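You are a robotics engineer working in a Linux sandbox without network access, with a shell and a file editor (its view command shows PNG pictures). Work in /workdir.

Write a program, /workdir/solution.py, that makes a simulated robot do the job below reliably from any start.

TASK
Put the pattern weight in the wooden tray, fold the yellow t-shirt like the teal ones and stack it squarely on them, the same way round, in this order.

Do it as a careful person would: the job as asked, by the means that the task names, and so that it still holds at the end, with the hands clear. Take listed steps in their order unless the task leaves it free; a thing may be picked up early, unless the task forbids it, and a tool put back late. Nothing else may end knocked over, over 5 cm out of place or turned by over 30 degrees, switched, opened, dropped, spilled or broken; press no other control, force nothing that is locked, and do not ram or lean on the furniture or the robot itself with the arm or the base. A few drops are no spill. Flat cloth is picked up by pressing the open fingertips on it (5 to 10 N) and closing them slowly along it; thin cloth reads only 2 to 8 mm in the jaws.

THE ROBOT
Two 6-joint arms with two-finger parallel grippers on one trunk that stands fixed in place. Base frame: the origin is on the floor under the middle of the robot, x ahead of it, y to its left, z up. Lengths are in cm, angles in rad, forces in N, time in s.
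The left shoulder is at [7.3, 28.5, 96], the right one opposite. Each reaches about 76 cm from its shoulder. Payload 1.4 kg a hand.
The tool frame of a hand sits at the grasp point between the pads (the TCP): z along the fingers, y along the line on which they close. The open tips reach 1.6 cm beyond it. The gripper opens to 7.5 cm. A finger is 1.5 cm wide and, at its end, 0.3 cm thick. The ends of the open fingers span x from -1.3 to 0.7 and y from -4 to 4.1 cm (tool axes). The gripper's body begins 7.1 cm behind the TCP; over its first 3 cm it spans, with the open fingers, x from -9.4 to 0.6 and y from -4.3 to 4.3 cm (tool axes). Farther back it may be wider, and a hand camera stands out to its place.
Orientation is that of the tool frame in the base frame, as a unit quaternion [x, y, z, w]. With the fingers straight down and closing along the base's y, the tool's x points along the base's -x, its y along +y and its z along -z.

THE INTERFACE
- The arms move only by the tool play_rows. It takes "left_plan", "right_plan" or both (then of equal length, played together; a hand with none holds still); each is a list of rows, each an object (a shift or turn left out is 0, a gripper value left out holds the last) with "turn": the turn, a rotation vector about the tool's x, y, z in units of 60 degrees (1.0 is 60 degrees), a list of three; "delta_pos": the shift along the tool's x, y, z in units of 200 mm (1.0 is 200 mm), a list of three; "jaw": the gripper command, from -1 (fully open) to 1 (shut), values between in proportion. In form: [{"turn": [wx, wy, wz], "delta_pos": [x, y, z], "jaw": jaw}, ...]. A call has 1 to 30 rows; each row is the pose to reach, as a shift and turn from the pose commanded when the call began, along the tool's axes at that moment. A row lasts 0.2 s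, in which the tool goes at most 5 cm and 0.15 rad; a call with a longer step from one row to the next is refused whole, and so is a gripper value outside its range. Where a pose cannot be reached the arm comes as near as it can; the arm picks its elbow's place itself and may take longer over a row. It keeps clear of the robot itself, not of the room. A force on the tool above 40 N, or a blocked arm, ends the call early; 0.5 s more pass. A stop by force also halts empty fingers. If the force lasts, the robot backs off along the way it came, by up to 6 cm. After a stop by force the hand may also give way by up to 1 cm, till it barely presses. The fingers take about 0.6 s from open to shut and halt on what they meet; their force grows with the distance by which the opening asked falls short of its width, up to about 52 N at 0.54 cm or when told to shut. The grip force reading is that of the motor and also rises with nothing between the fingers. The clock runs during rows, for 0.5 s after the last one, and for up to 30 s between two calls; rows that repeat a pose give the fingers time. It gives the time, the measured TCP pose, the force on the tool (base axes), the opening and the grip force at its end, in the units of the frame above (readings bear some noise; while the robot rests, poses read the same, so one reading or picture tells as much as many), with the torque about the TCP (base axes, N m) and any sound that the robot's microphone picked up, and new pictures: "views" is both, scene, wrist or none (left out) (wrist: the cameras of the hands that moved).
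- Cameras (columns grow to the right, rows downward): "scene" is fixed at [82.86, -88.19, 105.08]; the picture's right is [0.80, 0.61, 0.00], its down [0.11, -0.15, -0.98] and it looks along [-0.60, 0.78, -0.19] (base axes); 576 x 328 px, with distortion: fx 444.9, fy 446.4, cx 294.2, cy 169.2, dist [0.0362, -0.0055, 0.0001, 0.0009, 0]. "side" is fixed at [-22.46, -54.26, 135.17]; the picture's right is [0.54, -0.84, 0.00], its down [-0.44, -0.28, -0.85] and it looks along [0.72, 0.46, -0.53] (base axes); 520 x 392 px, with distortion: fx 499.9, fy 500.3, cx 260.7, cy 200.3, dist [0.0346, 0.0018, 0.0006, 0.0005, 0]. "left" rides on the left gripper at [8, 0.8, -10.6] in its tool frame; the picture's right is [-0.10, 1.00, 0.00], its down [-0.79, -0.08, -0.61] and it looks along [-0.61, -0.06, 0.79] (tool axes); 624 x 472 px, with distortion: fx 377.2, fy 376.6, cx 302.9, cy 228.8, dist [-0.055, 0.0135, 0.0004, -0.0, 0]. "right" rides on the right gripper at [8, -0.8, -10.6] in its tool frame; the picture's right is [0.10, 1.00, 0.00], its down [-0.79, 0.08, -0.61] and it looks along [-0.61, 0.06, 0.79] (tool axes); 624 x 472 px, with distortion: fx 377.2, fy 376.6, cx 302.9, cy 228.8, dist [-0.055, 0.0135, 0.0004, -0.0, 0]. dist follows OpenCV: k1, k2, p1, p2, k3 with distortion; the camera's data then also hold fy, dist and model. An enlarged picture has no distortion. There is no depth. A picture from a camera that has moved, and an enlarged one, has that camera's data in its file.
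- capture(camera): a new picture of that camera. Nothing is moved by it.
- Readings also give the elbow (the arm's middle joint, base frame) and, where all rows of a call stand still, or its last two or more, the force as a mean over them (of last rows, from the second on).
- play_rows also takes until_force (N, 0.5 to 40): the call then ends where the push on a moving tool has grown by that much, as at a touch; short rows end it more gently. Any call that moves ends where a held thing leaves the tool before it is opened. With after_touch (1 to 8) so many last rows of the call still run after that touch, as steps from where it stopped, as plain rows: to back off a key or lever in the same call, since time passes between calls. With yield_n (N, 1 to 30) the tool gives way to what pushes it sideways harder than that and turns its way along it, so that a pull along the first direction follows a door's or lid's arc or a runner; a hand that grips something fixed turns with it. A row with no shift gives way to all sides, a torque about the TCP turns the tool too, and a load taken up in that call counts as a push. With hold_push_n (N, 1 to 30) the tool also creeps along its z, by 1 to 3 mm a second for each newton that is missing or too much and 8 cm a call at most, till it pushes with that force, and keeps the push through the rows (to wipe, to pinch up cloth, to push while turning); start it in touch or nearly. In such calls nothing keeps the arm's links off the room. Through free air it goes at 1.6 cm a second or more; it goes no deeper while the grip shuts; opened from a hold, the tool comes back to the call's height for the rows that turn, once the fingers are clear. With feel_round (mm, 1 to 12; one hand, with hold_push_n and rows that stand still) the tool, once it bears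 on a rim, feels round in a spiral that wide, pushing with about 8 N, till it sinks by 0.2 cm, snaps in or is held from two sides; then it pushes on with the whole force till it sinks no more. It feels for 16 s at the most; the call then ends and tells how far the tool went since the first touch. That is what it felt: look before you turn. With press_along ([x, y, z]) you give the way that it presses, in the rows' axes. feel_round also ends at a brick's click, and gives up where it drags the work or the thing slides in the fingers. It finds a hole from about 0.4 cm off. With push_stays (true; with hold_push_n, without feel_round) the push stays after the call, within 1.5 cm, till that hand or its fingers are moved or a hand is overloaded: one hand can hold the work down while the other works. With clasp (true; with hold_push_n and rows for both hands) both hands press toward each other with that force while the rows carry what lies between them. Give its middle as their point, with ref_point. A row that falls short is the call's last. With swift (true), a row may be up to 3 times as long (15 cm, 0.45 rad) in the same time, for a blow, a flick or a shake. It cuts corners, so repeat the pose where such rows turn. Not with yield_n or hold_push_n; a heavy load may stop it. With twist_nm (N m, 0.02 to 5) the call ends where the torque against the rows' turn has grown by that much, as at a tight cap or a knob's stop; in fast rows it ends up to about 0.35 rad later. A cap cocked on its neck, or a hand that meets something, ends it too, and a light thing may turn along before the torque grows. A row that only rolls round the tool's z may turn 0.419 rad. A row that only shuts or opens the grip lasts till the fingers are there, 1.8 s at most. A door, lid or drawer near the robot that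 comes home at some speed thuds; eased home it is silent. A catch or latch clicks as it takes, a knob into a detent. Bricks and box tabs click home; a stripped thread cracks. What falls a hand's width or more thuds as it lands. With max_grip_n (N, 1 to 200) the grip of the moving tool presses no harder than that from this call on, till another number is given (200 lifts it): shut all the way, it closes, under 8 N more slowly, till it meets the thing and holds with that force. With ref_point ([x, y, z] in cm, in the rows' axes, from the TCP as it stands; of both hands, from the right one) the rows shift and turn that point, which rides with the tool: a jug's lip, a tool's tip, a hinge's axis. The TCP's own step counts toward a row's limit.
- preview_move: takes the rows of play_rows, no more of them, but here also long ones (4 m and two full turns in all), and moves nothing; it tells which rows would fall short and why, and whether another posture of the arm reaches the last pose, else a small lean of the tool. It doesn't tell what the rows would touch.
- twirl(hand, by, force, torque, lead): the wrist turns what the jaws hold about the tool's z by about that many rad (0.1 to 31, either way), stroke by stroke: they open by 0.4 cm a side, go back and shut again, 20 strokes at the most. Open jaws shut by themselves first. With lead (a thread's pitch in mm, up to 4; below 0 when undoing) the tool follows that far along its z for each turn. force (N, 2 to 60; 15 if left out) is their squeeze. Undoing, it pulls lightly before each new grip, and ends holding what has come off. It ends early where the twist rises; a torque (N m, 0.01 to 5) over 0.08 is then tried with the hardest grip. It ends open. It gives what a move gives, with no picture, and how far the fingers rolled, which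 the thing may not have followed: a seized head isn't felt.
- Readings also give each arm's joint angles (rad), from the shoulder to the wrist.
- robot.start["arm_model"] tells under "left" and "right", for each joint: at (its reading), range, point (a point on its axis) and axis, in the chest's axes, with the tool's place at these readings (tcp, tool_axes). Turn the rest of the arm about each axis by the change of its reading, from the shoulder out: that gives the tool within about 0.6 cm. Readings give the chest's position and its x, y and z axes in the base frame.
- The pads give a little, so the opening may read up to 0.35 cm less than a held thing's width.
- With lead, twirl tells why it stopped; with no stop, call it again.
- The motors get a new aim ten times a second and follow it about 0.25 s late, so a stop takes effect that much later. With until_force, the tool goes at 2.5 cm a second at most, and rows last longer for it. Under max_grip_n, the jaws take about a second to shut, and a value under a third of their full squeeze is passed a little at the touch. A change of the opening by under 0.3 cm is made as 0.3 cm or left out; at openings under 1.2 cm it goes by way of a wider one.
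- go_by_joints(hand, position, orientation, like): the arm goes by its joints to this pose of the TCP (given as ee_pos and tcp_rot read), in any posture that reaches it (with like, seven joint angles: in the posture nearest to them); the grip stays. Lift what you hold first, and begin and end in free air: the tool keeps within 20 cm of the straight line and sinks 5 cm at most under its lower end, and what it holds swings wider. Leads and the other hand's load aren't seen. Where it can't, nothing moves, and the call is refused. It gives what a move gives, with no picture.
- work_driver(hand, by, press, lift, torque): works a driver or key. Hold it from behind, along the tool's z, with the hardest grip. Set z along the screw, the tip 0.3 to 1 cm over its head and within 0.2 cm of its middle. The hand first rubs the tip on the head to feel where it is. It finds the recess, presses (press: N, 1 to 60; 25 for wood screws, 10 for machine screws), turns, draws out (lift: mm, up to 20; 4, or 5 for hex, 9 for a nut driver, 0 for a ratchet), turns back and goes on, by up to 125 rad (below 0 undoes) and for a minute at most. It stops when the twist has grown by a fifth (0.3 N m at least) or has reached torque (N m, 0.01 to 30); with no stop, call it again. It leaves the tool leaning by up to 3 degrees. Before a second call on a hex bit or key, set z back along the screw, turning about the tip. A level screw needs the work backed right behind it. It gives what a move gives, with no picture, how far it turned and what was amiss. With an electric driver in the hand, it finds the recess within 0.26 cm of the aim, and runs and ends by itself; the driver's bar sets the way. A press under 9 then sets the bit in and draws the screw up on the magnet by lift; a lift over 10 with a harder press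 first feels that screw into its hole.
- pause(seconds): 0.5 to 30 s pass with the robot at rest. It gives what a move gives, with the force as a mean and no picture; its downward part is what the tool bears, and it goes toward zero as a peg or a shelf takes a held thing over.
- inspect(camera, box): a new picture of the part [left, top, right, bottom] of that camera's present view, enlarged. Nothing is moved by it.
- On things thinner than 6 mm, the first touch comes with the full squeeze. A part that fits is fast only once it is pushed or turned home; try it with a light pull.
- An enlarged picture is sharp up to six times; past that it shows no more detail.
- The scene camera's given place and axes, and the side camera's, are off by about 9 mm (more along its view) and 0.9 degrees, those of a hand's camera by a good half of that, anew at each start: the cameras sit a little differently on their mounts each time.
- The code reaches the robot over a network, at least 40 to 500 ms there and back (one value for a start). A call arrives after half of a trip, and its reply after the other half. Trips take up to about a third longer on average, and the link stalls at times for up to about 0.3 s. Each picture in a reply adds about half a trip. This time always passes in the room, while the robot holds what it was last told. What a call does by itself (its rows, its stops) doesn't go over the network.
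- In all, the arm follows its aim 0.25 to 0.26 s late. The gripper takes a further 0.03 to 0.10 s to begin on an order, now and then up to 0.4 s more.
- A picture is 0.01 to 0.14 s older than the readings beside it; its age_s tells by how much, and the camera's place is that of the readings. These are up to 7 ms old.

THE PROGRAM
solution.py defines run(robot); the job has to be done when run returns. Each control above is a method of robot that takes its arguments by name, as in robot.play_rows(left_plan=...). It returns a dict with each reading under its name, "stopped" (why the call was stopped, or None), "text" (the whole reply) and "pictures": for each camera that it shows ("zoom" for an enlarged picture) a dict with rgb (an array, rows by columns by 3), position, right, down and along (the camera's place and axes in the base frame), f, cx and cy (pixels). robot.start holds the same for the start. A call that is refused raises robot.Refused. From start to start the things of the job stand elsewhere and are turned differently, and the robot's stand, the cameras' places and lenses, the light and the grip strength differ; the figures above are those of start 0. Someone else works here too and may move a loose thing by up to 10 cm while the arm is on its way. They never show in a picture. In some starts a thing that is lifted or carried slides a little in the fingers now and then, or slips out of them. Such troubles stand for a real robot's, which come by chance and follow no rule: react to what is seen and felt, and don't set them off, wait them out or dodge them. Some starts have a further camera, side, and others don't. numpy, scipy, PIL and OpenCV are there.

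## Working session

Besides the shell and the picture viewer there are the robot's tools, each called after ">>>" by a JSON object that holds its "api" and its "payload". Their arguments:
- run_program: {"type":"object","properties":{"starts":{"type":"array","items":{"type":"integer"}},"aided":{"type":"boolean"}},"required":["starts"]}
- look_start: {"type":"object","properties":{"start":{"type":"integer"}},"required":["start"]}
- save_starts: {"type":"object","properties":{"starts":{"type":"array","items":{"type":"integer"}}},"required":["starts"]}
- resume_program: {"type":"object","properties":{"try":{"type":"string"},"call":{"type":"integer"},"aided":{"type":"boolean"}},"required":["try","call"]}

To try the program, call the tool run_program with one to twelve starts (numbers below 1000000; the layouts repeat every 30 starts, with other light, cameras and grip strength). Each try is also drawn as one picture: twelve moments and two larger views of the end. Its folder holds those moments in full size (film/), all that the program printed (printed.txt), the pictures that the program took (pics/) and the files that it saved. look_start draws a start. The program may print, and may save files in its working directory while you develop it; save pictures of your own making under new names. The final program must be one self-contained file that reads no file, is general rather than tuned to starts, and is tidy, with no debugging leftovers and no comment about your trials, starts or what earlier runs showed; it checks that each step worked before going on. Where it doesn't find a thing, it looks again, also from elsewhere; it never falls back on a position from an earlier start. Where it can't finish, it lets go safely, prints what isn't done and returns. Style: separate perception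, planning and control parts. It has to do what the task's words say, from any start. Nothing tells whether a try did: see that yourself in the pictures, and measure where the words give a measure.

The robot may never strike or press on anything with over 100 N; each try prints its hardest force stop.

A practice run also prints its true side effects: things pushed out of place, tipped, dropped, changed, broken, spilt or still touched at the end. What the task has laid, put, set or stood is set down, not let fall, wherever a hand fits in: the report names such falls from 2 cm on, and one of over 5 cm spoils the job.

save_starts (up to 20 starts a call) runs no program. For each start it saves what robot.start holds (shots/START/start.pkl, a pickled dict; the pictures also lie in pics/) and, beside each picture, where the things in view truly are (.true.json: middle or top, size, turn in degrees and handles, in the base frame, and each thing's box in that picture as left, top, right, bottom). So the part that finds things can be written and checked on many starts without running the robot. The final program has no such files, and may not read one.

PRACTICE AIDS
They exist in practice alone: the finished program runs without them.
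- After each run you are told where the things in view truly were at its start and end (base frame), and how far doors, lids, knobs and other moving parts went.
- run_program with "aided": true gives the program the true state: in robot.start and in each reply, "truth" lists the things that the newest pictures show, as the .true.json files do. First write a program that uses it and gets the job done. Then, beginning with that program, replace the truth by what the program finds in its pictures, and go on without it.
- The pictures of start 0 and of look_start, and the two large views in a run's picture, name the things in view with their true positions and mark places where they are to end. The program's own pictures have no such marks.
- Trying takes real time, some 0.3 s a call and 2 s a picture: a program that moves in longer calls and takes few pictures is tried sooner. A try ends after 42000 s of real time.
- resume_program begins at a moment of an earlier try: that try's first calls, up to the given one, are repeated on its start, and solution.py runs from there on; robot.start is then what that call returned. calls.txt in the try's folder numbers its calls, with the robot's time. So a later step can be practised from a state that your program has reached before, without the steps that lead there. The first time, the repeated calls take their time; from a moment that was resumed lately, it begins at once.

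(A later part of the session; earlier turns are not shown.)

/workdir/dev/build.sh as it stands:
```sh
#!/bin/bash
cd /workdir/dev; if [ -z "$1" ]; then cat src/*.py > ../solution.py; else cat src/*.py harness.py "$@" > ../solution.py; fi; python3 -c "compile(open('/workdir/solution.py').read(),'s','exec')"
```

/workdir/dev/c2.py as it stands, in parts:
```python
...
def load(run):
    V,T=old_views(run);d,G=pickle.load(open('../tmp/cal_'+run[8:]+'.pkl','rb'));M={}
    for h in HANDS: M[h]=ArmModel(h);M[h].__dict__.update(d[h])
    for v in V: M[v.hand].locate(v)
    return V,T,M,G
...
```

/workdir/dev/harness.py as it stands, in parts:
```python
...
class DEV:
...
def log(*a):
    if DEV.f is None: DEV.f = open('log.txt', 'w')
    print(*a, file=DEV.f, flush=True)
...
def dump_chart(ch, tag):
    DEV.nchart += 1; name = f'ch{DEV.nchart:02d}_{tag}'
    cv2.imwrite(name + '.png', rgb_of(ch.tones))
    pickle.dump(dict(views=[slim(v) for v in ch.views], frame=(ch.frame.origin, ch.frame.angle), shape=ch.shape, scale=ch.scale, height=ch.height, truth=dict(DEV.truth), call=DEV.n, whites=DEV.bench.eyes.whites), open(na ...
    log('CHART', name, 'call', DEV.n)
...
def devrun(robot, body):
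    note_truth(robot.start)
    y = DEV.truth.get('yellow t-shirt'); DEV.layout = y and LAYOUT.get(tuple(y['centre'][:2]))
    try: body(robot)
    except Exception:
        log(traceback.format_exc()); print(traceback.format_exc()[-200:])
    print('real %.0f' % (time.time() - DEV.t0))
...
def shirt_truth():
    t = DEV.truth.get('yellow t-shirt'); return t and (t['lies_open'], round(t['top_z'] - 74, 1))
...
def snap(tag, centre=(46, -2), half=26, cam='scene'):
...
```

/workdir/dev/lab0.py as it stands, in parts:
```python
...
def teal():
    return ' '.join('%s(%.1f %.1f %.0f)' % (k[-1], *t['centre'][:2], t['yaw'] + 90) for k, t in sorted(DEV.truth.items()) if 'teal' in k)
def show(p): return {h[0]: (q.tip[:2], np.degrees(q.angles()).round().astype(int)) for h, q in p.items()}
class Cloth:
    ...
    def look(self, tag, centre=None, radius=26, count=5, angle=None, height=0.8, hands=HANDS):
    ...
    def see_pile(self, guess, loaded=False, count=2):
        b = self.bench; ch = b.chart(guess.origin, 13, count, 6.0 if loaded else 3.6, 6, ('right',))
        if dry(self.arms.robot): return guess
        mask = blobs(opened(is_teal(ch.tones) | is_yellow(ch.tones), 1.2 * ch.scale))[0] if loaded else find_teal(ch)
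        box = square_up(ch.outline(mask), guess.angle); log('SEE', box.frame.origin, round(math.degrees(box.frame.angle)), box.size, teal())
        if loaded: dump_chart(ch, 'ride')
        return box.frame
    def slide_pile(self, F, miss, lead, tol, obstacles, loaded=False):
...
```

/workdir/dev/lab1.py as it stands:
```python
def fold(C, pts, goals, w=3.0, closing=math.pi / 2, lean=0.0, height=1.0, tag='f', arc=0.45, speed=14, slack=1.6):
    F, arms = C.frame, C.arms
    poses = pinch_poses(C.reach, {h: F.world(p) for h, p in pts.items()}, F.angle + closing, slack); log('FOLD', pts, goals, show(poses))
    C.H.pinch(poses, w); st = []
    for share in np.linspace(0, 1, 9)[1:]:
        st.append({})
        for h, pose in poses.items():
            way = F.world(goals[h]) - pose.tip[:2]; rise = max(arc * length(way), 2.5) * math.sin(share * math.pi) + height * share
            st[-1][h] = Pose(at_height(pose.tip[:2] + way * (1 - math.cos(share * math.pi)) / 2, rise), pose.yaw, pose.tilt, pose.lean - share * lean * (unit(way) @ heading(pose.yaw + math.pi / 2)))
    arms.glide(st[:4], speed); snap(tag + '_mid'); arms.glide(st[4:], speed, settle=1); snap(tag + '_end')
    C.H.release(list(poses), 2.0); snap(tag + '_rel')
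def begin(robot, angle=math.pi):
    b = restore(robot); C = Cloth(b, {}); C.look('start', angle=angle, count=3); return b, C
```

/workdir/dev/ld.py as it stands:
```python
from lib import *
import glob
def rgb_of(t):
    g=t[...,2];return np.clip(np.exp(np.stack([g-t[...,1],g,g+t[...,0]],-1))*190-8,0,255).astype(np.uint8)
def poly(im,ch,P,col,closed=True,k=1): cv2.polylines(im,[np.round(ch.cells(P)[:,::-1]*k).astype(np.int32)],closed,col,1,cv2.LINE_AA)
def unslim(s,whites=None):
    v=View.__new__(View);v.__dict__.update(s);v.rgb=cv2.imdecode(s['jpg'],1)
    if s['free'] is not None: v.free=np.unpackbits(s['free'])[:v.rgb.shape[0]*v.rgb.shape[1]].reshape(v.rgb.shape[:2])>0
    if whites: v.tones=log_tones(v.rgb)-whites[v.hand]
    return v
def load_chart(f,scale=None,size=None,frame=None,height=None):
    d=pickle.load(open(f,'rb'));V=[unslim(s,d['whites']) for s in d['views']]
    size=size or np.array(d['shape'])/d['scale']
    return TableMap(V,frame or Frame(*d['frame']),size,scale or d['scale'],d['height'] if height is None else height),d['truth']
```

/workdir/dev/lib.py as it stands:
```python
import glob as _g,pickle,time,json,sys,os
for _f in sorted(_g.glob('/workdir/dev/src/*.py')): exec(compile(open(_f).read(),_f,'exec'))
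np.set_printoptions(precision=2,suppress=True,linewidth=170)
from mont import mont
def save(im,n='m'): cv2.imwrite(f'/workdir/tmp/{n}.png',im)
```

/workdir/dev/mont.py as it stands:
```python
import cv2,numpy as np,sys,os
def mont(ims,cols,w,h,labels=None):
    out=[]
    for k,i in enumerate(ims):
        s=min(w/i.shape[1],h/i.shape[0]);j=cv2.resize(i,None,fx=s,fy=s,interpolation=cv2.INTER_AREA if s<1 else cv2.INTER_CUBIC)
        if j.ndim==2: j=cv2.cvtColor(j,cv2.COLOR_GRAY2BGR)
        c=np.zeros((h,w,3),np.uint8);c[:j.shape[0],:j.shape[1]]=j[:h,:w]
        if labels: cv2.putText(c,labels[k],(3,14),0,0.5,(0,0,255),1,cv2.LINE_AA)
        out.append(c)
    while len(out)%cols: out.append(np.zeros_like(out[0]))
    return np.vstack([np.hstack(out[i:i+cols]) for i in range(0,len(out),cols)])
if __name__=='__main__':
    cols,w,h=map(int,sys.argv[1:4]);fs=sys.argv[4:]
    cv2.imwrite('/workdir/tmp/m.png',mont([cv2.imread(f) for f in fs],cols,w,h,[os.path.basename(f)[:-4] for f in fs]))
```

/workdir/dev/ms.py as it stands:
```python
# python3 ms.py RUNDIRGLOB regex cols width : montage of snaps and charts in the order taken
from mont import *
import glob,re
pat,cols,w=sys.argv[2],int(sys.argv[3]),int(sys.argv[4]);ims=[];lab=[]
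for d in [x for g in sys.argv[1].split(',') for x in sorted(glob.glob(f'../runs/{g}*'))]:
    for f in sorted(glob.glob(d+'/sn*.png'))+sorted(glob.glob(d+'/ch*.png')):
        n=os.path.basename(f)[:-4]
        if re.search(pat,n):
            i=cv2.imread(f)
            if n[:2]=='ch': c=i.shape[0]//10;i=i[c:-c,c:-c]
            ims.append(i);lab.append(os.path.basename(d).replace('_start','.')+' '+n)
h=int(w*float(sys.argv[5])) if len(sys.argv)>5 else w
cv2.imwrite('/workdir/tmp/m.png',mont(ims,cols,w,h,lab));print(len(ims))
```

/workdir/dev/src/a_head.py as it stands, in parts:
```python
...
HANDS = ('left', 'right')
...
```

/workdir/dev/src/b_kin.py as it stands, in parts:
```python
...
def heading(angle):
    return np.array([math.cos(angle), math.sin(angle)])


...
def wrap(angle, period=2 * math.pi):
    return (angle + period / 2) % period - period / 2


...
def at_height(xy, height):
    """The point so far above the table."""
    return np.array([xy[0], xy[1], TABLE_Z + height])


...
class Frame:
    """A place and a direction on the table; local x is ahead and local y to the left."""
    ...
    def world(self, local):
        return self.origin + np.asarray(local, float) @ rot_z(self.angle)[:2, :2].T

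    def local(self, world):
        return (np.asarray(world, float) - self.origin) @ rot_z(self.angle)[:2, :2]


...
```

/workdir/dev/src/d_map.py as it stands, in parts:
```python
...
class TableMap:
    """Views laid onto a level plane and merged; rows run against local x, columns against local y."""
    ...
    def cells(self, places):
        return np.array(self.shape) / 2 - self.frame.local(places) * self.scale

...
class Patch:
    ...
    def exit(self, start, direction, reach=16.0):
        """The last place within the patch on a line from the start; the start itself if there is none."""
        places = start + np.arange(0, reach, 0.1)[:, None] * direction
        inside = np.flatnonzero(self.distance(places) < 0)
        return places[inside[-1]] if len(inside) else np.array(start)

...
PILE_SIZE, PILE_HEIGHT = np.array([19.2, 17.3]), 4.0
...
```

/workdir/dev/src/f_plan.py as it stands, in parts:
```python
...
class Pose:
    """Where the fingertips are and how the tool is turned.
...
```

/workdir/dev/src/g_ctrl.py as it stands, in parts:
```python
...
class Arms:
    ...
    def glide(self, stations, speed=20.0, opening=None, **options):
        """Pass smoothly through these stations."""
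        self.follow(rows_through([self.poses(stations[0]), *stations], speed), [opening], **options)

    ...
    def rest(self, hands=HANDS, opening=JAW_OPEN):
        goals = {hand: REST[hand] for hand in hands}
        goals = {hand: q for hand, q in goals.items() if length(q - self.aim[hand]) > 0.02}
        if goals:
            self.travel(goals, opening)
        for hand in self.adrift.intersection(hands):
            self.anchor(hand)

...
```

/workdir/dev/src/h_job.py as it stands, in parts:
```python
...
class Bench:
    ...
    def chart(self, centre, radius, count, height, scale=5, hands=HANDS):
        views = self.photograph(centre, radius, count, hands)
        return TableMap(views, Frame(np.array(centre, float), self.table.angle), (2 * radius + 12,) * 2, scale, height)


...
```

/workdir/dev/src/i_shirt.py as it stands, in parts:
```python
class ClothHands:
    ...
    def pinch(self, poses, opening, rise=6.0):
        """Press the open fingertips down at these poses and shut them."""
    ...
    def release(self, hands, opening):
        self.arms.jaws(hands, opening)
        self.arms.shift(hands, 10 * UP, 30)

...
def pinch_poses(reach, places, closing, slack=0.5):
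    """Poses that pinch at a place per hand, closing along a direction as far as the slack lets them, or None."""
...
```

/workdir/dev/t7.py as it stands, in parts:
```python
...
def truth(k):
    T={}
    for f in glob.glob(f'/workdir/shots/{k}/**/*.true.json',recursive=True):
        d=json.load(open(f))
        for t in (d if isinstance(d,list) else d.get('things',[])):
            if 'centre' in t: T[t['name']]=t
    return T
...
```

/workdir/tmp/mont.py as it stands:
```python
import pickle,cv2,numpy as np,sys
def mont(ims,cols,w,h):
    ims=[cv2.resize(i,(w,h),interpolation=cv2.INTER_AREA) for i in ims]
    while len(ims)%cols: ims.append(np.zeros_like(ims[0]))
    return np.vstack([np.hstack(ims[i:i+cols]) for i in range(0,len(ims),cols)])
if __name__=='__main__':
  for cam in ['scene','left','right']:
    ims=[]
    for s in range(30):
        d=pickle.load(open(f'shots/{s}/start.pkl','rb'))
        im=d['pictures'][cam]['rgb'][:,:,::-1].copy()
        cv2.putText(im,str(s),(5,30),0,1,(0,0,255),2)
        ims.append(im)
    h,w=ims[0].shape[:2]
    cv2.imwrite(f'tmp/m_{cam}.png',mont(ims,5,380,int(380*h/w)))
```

View /workdir/tmp/m.png

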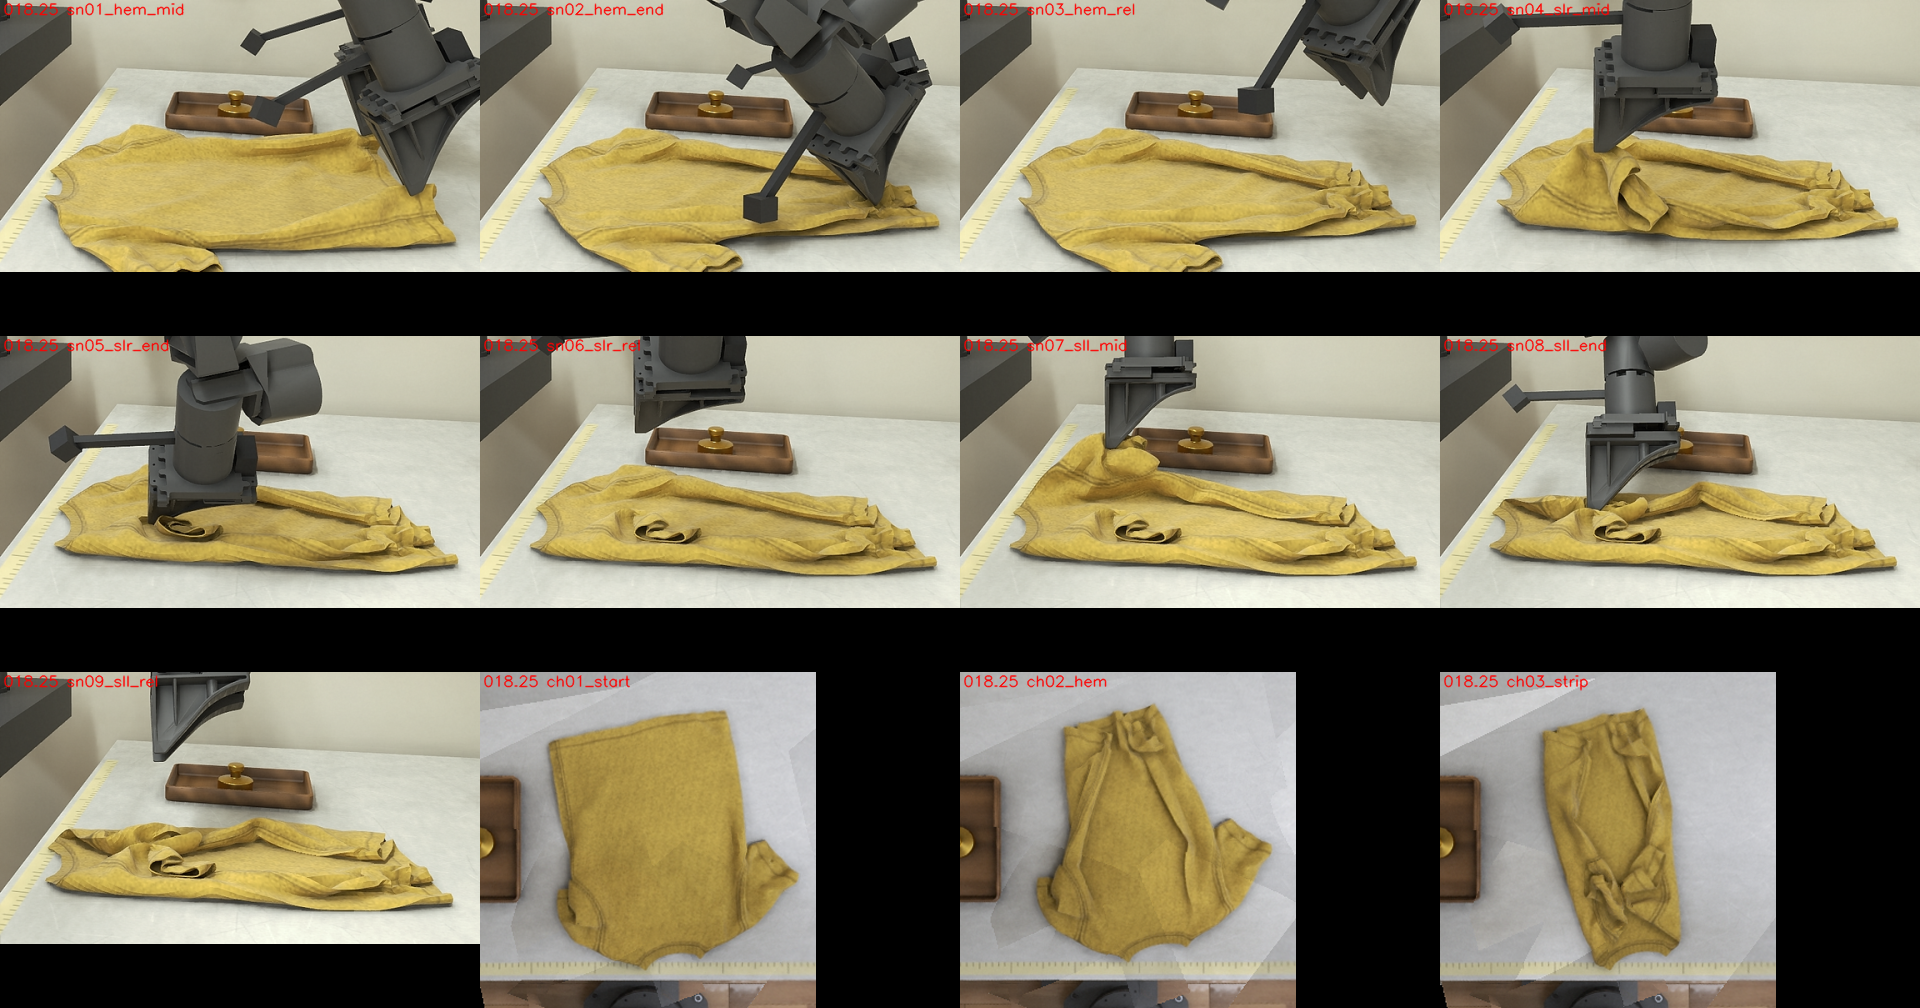

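```bash
cd /workdir/dev; tail -5 ../runs/018_start25/calls.txt | cut -c1-150; cat >> lab1.py <<'E'
def profile(C, c):
    L = C.frame.local(c.outline); out = []
    for x in (2, 6, 12, 18, 22, 26, 30, 33, 35):
        m = np.abs(L[:, 0] - x) < 0.4; out.append('%d:%.1f/%.1f' % (x, L[m, 1].min(), L[m, 1].max()) if m.any() else '')
    log('PROFILE', L[:, 0].min().round(1), L[:, 0].max().round(1), *out); return L
def fetch(C, obstacles):
    b = C.bench; t = DEV.truth['folded teal t-shirt']; b.arms.rest()
    C.home = C.see_pile(Frame(b.pile.frame.origin, 0.0), count=3)
    return C.slide_pile(C.home, laying_miss, 0.0, 1.0, obstacles)
def hem_over(C, w=3.0, end=35.0):
    F, c = C.frame, C.bench.cloth; y = heading(F.angle + math.pi / 2)
    pts = {h: F.local(c.exit(F.world((2.2, 0)), s * y, 12)) - (0.8, s * (w / 2 - 0.2)) for h, s in (('right', 1), ('left', -1))}
    fold(C, pts, {h: (end, p[1]) for h, p in pts.items()}, w, height=2.5, tag='half', arc=0.42, speed=18)
def carry_far(C, pile, pts, w, closing, drop, end, tag='lay', over=1.0, pz=1.0, slack=1.6):
    """hang the packet by its collar end and lay it moving away from the robot"""
    F, arms = C.frame, C.arms
    poses = pinch_poses(C.reach, {h: F.world(p) for h, p in pts.items()}, F.angle + closing, slack); log('TAKE', pts, show(poses))
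    C.H.pinch(poses, w, 8.0); snap(tag + '_pinch'); B = Frame(F.world((np.mean([p[0] for p in pts.values()]), 0)), F.angle + math.pi)
    def at(G, u, z): return {h: Pose(at_height(G.world((u, -pts[h][1])), z), p.yaw + wrap(G.angle - B.angle), p.tilt, p.lean) for h, p in poses.items()}
    top = PILE_HEIGHT + drop + 3; mid = (pile.origin + B.origin) / 2
    arms.glide([at(B, 0.5, 3), at(B, 6, 0.75 * drop), at(B, 10, top)], 18, settle=1); snap(tag + '_up', mid)
    u0 = end - drop - over
    arms.glide([at(pile, u0, top)], 16, settle=3); snap(tag + '_over', pile.origin)
    arms.glide([at(pile, u0, PILE_HEIGHT + drop), at(pile, (u0 + end) / 2 - 1, PILE_HEIGHT + drop / 2 + 1)], 12); snap(tag + '_mid', pile.origin)
    arms.glide([at(pile, end - 2, PILE_HEIGHT + 3), at(pile, end, PILE_HEIGHT + pz)], 12, settle=1); snap(tag + '_down', pile.origin)
    C.H.release(HANDS, w); snap(tag + '_rel', pile.origin)
    dump_chart(C.bench.chart(pile.origin, 14, 4, 6.0, 8), 'laid'); log('LAID', shirt_truth(), DEV.truth['yellow t-shirt'], teal())
E
cat > l1.py <<'E'
def body(robot):
    b, C = begin(robot); F = C.frame
    fold(C, {'right': (1.5, 12.2), 'left': (1.5, -12.2)}, {'right': (1.5, 4.0), 'left': (1.5, -4.0)}, lean=-0.3, tag='hem')
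    c = C.look('hem', count=3)
    for h, s in (('right', 1), ('left', -1)):
        p = F.local(c.exit(F.world((24.5, s * 6)), s * heading(F.angle + math.pi / 2), 18)) - (0, s * 1.1)
        fold(C, {h: p}, {h: (26.5, s * (18.0 - abs(p[1])))}, lean=0.6, tag='sl' + h[0], arc=0.38)
    c = C.look('strip', count=3); profile(C, c); log('FRAME', F)
    pile = fetch(C, [c, b.tray]); log('PILE', pile); b.arms.rest(); log('MARK', DEV.n)
    hem_over(C); c = C.look('half', F.world((28, 0)), 15, 3, height=2.0); profile(C, c)
    y = heading(F.angle + math.pi / 2); w = 4.0
    pts = {h: F.local(c.exit(F.world((33.5, 0)), s * y, 12)) - (0, s * (w / 2 - 0.6)) for h, s in (('right', 1), ('left', -1))}
    carry_far(C, pile, pts, w, math.pi / 2, 16.5, 6.0)
def run(robot): devrun(robot, body)
E
./build.sh st/017_25.py lab0.py lab1.py l1.py
```

```text
185 458.4 s play_rows
186 458.5 s inspect
187 461.7 s play_rows
188 466.4 s play_rows
189 468.6 s play_rows
```

>>> {"api": "resume_program", "payload": {"try": "017_start25", "call": 143, "aided": true}}

```text
start 25: the program ran to its end; ended at 604 s after 105 calls; force stops 0; side effects: ct pile was pushed out of place; picture: runs/019_start25/film.png
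truly, at the start (base frame, cm): pattern weight middle [36.4, -32.6, 75.8], turned -33.0 degrees; wooden tray top [45.0, 22.5, 74.5], turned 90.0 degrees; yellow t-shirt middle [53.9, -4.4, 76.4], its own corners (two of the hem, then the upper outer ends) [[52.1, -2.3, 74.2], [47.7, 1.9, 74.3], [49.7, 2.9, 74.4], [59.7, -8.7, 74.1]], the middle of its top edge [54.0, 7.6, 74.2], 26% lying open; wooden tray middle [45.0, 22.5, 75.1], turned -90.0 degrees
truly, at the end (base frame, cm): pattern weight middle [44.5, 22.8, 76.3], turned 52.0 degrees; wooden tray top [45.0, 22.5, 74.5], turned 90.0 degrees; yellow t-shirt middle [55.8, -22.6, 78.6], its own corners (two of the hem, then the upper outer ends) [[52.4, -7.7, 80.2], [58.3, -25.1, 82.9], [54.6, -26.4, 80.1], [39.8, -16.0, 78.0]], the middle of its top edge [52.1, -33.4, 74.4], 40% lying open; folded teal t-shirt middle [51.6, -20.6, 77.0], turned -66.0 degrees; folded teal t-shirt middle [54.3, -20.3, 75.0], turned -79.0 degrees; wooden tray middle [45.0, 22.5, 75.1], turned -90.0 degrees
real 940
```

```bash
cd /workdir/dev; python3 ms.py 019 'half|lay|strip|laid' 4 480 0.7; grep -v "travel\|pinch/follow\|release" ../runs/019_start25/log.txt | sed -n '/PROFILE/,$p' | cut -c1-200; head -3 ../runs/019_start25/log.txt | cut -c1-60
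```

```text
12
PROFILE -1.3 37.3 2:-11.2/8.2 6:-10.4/8.3 12:-8.2/8.3 18:-8.1/8.6 22:-8.1/8.7 26:-8.2/9.0 30:-8.5/9.3 33:-8.5/9.6 35:-8.2/8.1
FRAME Frame(origin=array([62.1, -0.8]), angle=np.float64(3.3161255787892263))
SEE [ 56.3 -52.1] -1 [18.1 16.5] t(57.0 -53.0 -1) 0(57.6 -52.5 -3)
PLAN 58.65203868864414 [(1, 1.3, 10.0), (1, 2.6, 12.5), (1, -4.0, 8.0)]
PUSH {'r': (array([ 57.4, -63.9]), array([-91,   0, -34]))} {'r': (array([ 58.6, -50.3]), array([-76,   0, -20]))} w 4.1 expect [ 55.2 -42.2] 13
42 t484 +1.7 R410 slide_pile/glide/follow |r [ 57.2 -63.3   1.2] e[-0.3  0.6 -0.3] F[-6  7  1] w4.10 
43 t487 +3.0 R414 fetch/slide_pile/follow |r [ 58.9 -50.8   1.4] e[ 0.3 -0.5  0.3] F[-7  4  1] w4.10 
44 t489 +1.9 R416 slide_pile/glide/follow |r [ 58.9 -52.7  10.7] e[ 0.3  0.1 -0.5] F[ 0  0 -2] w4.10 
SEE [ 57.6 -41.6] 4 [18.5 17.9] t(57.9 -41.6 3) 0(58.8 -42.8 -3)
PLAN 41.818420449615004 [(1, 2.6, 12.5), (1, -2.6, 8.0)]
PUSH {'r': (array([ 61.1, -53.1]), array([-86,   0, -26]))} {'r': (array([ 60.6, -34.9]), array([-48,   0, -21]))} w 5.3 expect [ 52.9 -30.2] 40
48 t502 +1.7 R425 slide_pile/glide/follow |r [ 60.9 -52.6   1.2] e[-0.2  0.5 -0.4] F[-8  6  1] w5.30 
49 t505 +3.5 R430 fetch/slide_pile/follow |r [ 60.7 -35.4   1. ] e[ 0.1 -0.5 -0.4] F[ 0 -1  0] w5.30 
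50 t507 +1.8 R431 slide_pile/glide/follow |r [ 61.8 -37.6  11.4] e[0.3 0.  0. ] F[ 0  0 -2] w5.30 
SEE [ 55.6 -27.7] 22 [19.  19.3] t(55.5 -27.2 22) 0(57.1 -28.5 12)
PLAN 16.43578927534915 [(1, -1.3, 8.0)]
PUSH {'r': (array([ 58.8, -39.1]), array([-68,   0, -10]))} {'r': (array([ 53.5, -28.8]), array([-80,   0,   0]))} w 7.5 expect [ 53.3 -20. ] 11
54 t521 +1.6 R441 slide_pile/glide/follow |r [ 59.  -38.6   1. ] e[ 0.2  0.4 -0.1] F[-8  3  0] w7.50 
55 t524 +2.9 R454 fetch/slide_pile/follow |r [ 53.2 -29.4   0. ] e[-0.3 -0.7 -0.4] F[ 6 -2 -2] w7.50 
56 t526 +1.8 R462 slide_pile/glide/follow |r [ 54.7 -31.1  10.2] e[ 0.2 -0.1 -0.2] F[-2  0 -2] w7.50 
SEE [ 52.6 -19.2] 20 [18.8 18.8] t(52.8 -19.0 21) 0(54.3 -20.2 11)
PILE Frame(origin=array([ 52.6, -19.2]), angle=np.float64(0.3515375054614529))
MARK 59
FOLD {'right': array([1.4, 6.8]), 'left': array([ 1.4, -9.9])} {'right': (35.0, np.float64(6.8)), 'left': (35.0, np.float64(-9.9))} {'r': (array([61.9, -7.8]), array([13, 27, -1])), 'l': (array([59. ,
63 t546 +2.4 R547 fold/glide/follow |l [42.4  5.8 15. ] e[-0.1  0.1 -0.3] F[ 4 -3  0] w0.19 |r [ 45.3 -11.1  15.2] e[-0.1 -0.4 -0.2] F[4 2 1] w0.30 g3 
64 t548 +2.7 R581 fold/glide/follow |l [26.2  2.9  2.5] e[0.2 0.1 0. ] F[-4  3  0] w0.19 |r [ 28.5 -13.8   2.3] e[-0.3 -0.1 -0.2] F[-2  0  2] w0.30 g2 
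66 t551 +1.3 R615 shift/glide/follow |l [26.5  2.6 12.5] e[ 0.5 -0.3  0. ] F[ 0  0 -2] w1.98 |r [ 29.5 -13.2  12.7] e[0.7 0.4 0.2] F[-1  1 -2] w2.00 g3 
CHART ch04_half call 71
LOOK half (0.25, 6.2) 73 area 275 score 0 Frame(origin=array([62.1, -0.8]), angle=np.float64(3.3161255787892263))
PROFILE 22.5 40.8      26:-7.7/9.5 30:-9.2/9.3 33:-10.7/9.3 35:-11.2/9.2
TAKE {'right': array([33.5,  7.9]), 'left': array([33.5, -9.4])} {'r': (array([ 30.5, -14.4]), array([10,  9, -1])), 'l': (array([27.5,  2.6]), array([15, -5,  1]))}
75 t575 +3.1 R739 carry_far/glide/follow |l [37.5  4.2 23.2] e[ 0.1 -0.1 -0.3] F[ 1 -1 -1] w0.27 |r [ 40.  -12.1  23.2] e[-0.4  0.6 -0.3] F[-5 -2 -4] w0.32 g3 
76 t578 +3.1 R787 carry_far/glide/follow |l [ 38.5 -14.1  22.2] e[-0.1  0.2 -1.3] F[-2  2 -2] w0.27 |r [ 44.4 -30.3  23.2] e[-0.1  0.3 -0.3] F[-6  0 -4] w0.32 g9 
77 t580 +2.5 R829 carry_far/glide/follow |l [ 45.9 -11.6  13.4] e[0.  0.1 0.1] F[ 2 -2  1] w0.27 |r [ 51.4 -28.2  12.9] e[-0.5 -0.3 -0.3] F[-7 -1 -1] w0.32 g9 
78 t583 +2.5 R878 carry_far/glide/follow |l [55.2 -8.4  5.8] e[ 0.2 -0.1  0.8] F[ 1 -1  1] w0.27 |r [ 60.6 -25.    5.5] e[-0.4 -0.5  0.5] F[-6 -2  2] w0.32 g9 
80 t585 +1.3 R919 shift/glide/follow |l [55.3 -8.4 14.8] e[ 0.2 -0.1 -0.2] F[ 0  1 -1] w3.97 |r [ 61.2 -24.6  15.2] e[ 0.2 -0.1  0.2] F[3 1 2] w4.02 g9 
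CHART ch05_laid call 86
LAID (0.4, 10.0) {'name': 'yellow t-shirt', 'centre': [55.8, -22.6, 78.6], 'corners': [[40.0, -14.9, 77.8], [55.7, -36.9, 75.1], [66.2, -25.8, 77.7], [57.0, -6.9, 78.6]], 'top_z': 84.0, 'own_corners':
1 t376 +2.2 R4 begin/restore/anchor |l [24.1 30.  24.5] e[ 0
2 t377 +0.9 R5 begin/restore/anchor |l [24.1 30.  24.5] e[ 0
site Frame(origin=array([25., -3.]), angle=np.float64(0.0))
```

View /workdir/tmp/m.png

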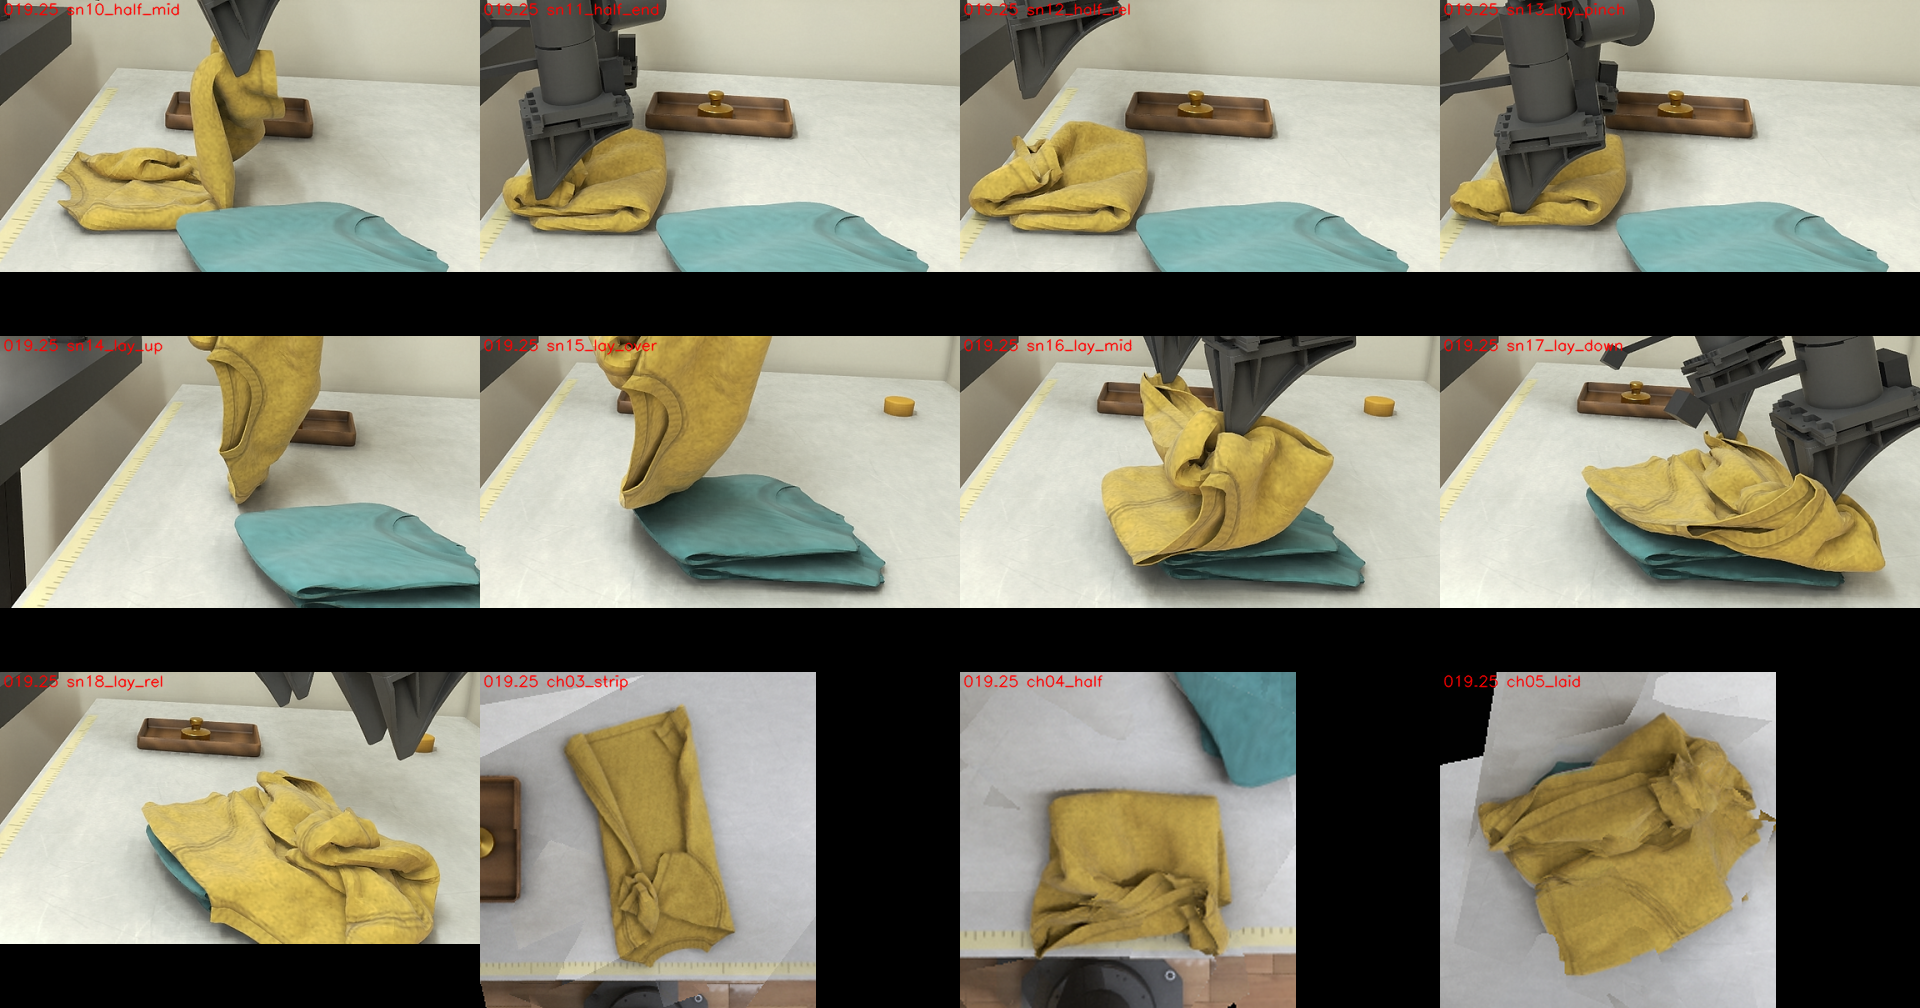

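```bash
cd /workdir/dev; cat > mt.py <<'E'
# python3 mt.py RUN regex cols width [starts]: charts with true landmarks (hem red/blue, upper magenta/cyan, neck green)
from ld import *
import re
run,pat,cols,w=sys.argv[1],sys.argv[2],int(sys.argv[3]),int(sys.argv[4]);ks=sys.argv[5:];ims=[];lab=[]
for d in ([f'../runs/{run}_start{k}' for k in ks] or sorted(glob.glob(f'../runs/{run}_start*'),key=lambda s:int(s.split('start')[1]))):
    for f in sorted(glob.glob(d+'/ch*.pkl')):
        n=os.path.basename(f)[:-4]
        if not re.search(pat,n): continue
        D=pickle.load(open(f,'rb'));im=cv2.imread(f[:-4]+'.png');ch=TableMap.__new__(TableMap);ch.frame,ch.shape,ch.scale=Frame(*D['frame']),D['shape'],D['scale']
        k=w/im.shape[0]*1.16;im=cv2.resize(im,None,fx=k,fy=k,interpolation=cv2.INTER_CUBIC);t=D['truth'].get('yellow t-shirt',{});s=''
        if 'own_corners' in t:
            for p,c in zip(t['own_corners']+[t['neck']],((0,0,255),(255,0,0),(255,0,255),(255,255,0),(0,200,0))): cv2.circle(im,np.round(ch.cells(p[:2])[::-1]*k).astype(int).tolist(),5,c,2,cv2.LINE_AA)
            s=' %.2f'%t['lies_open']
        for P in D.get('marks',[]): cv2.drawMarker(im,np.round(ch.cells(P)[::-1]*k).astype(int).tolist(),(0,0,0),cv2.MARKER_TILTED_CROSS,9,2)
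        c=(im.shape[0]-w)//2;ims.append(im[c:c+w,c:c+w]);lab.append(d.split('start')[1]+' '+n[2:]+s)
cv2.imwrite('/workdir/tmp/m.png',mont(ims,cols,w,w,lab));print(len(ims))
E
python3 mt.py 017 'heap|r0' 6 320 6 10 11 14 15 16 21 24 26
```

```text
18
```

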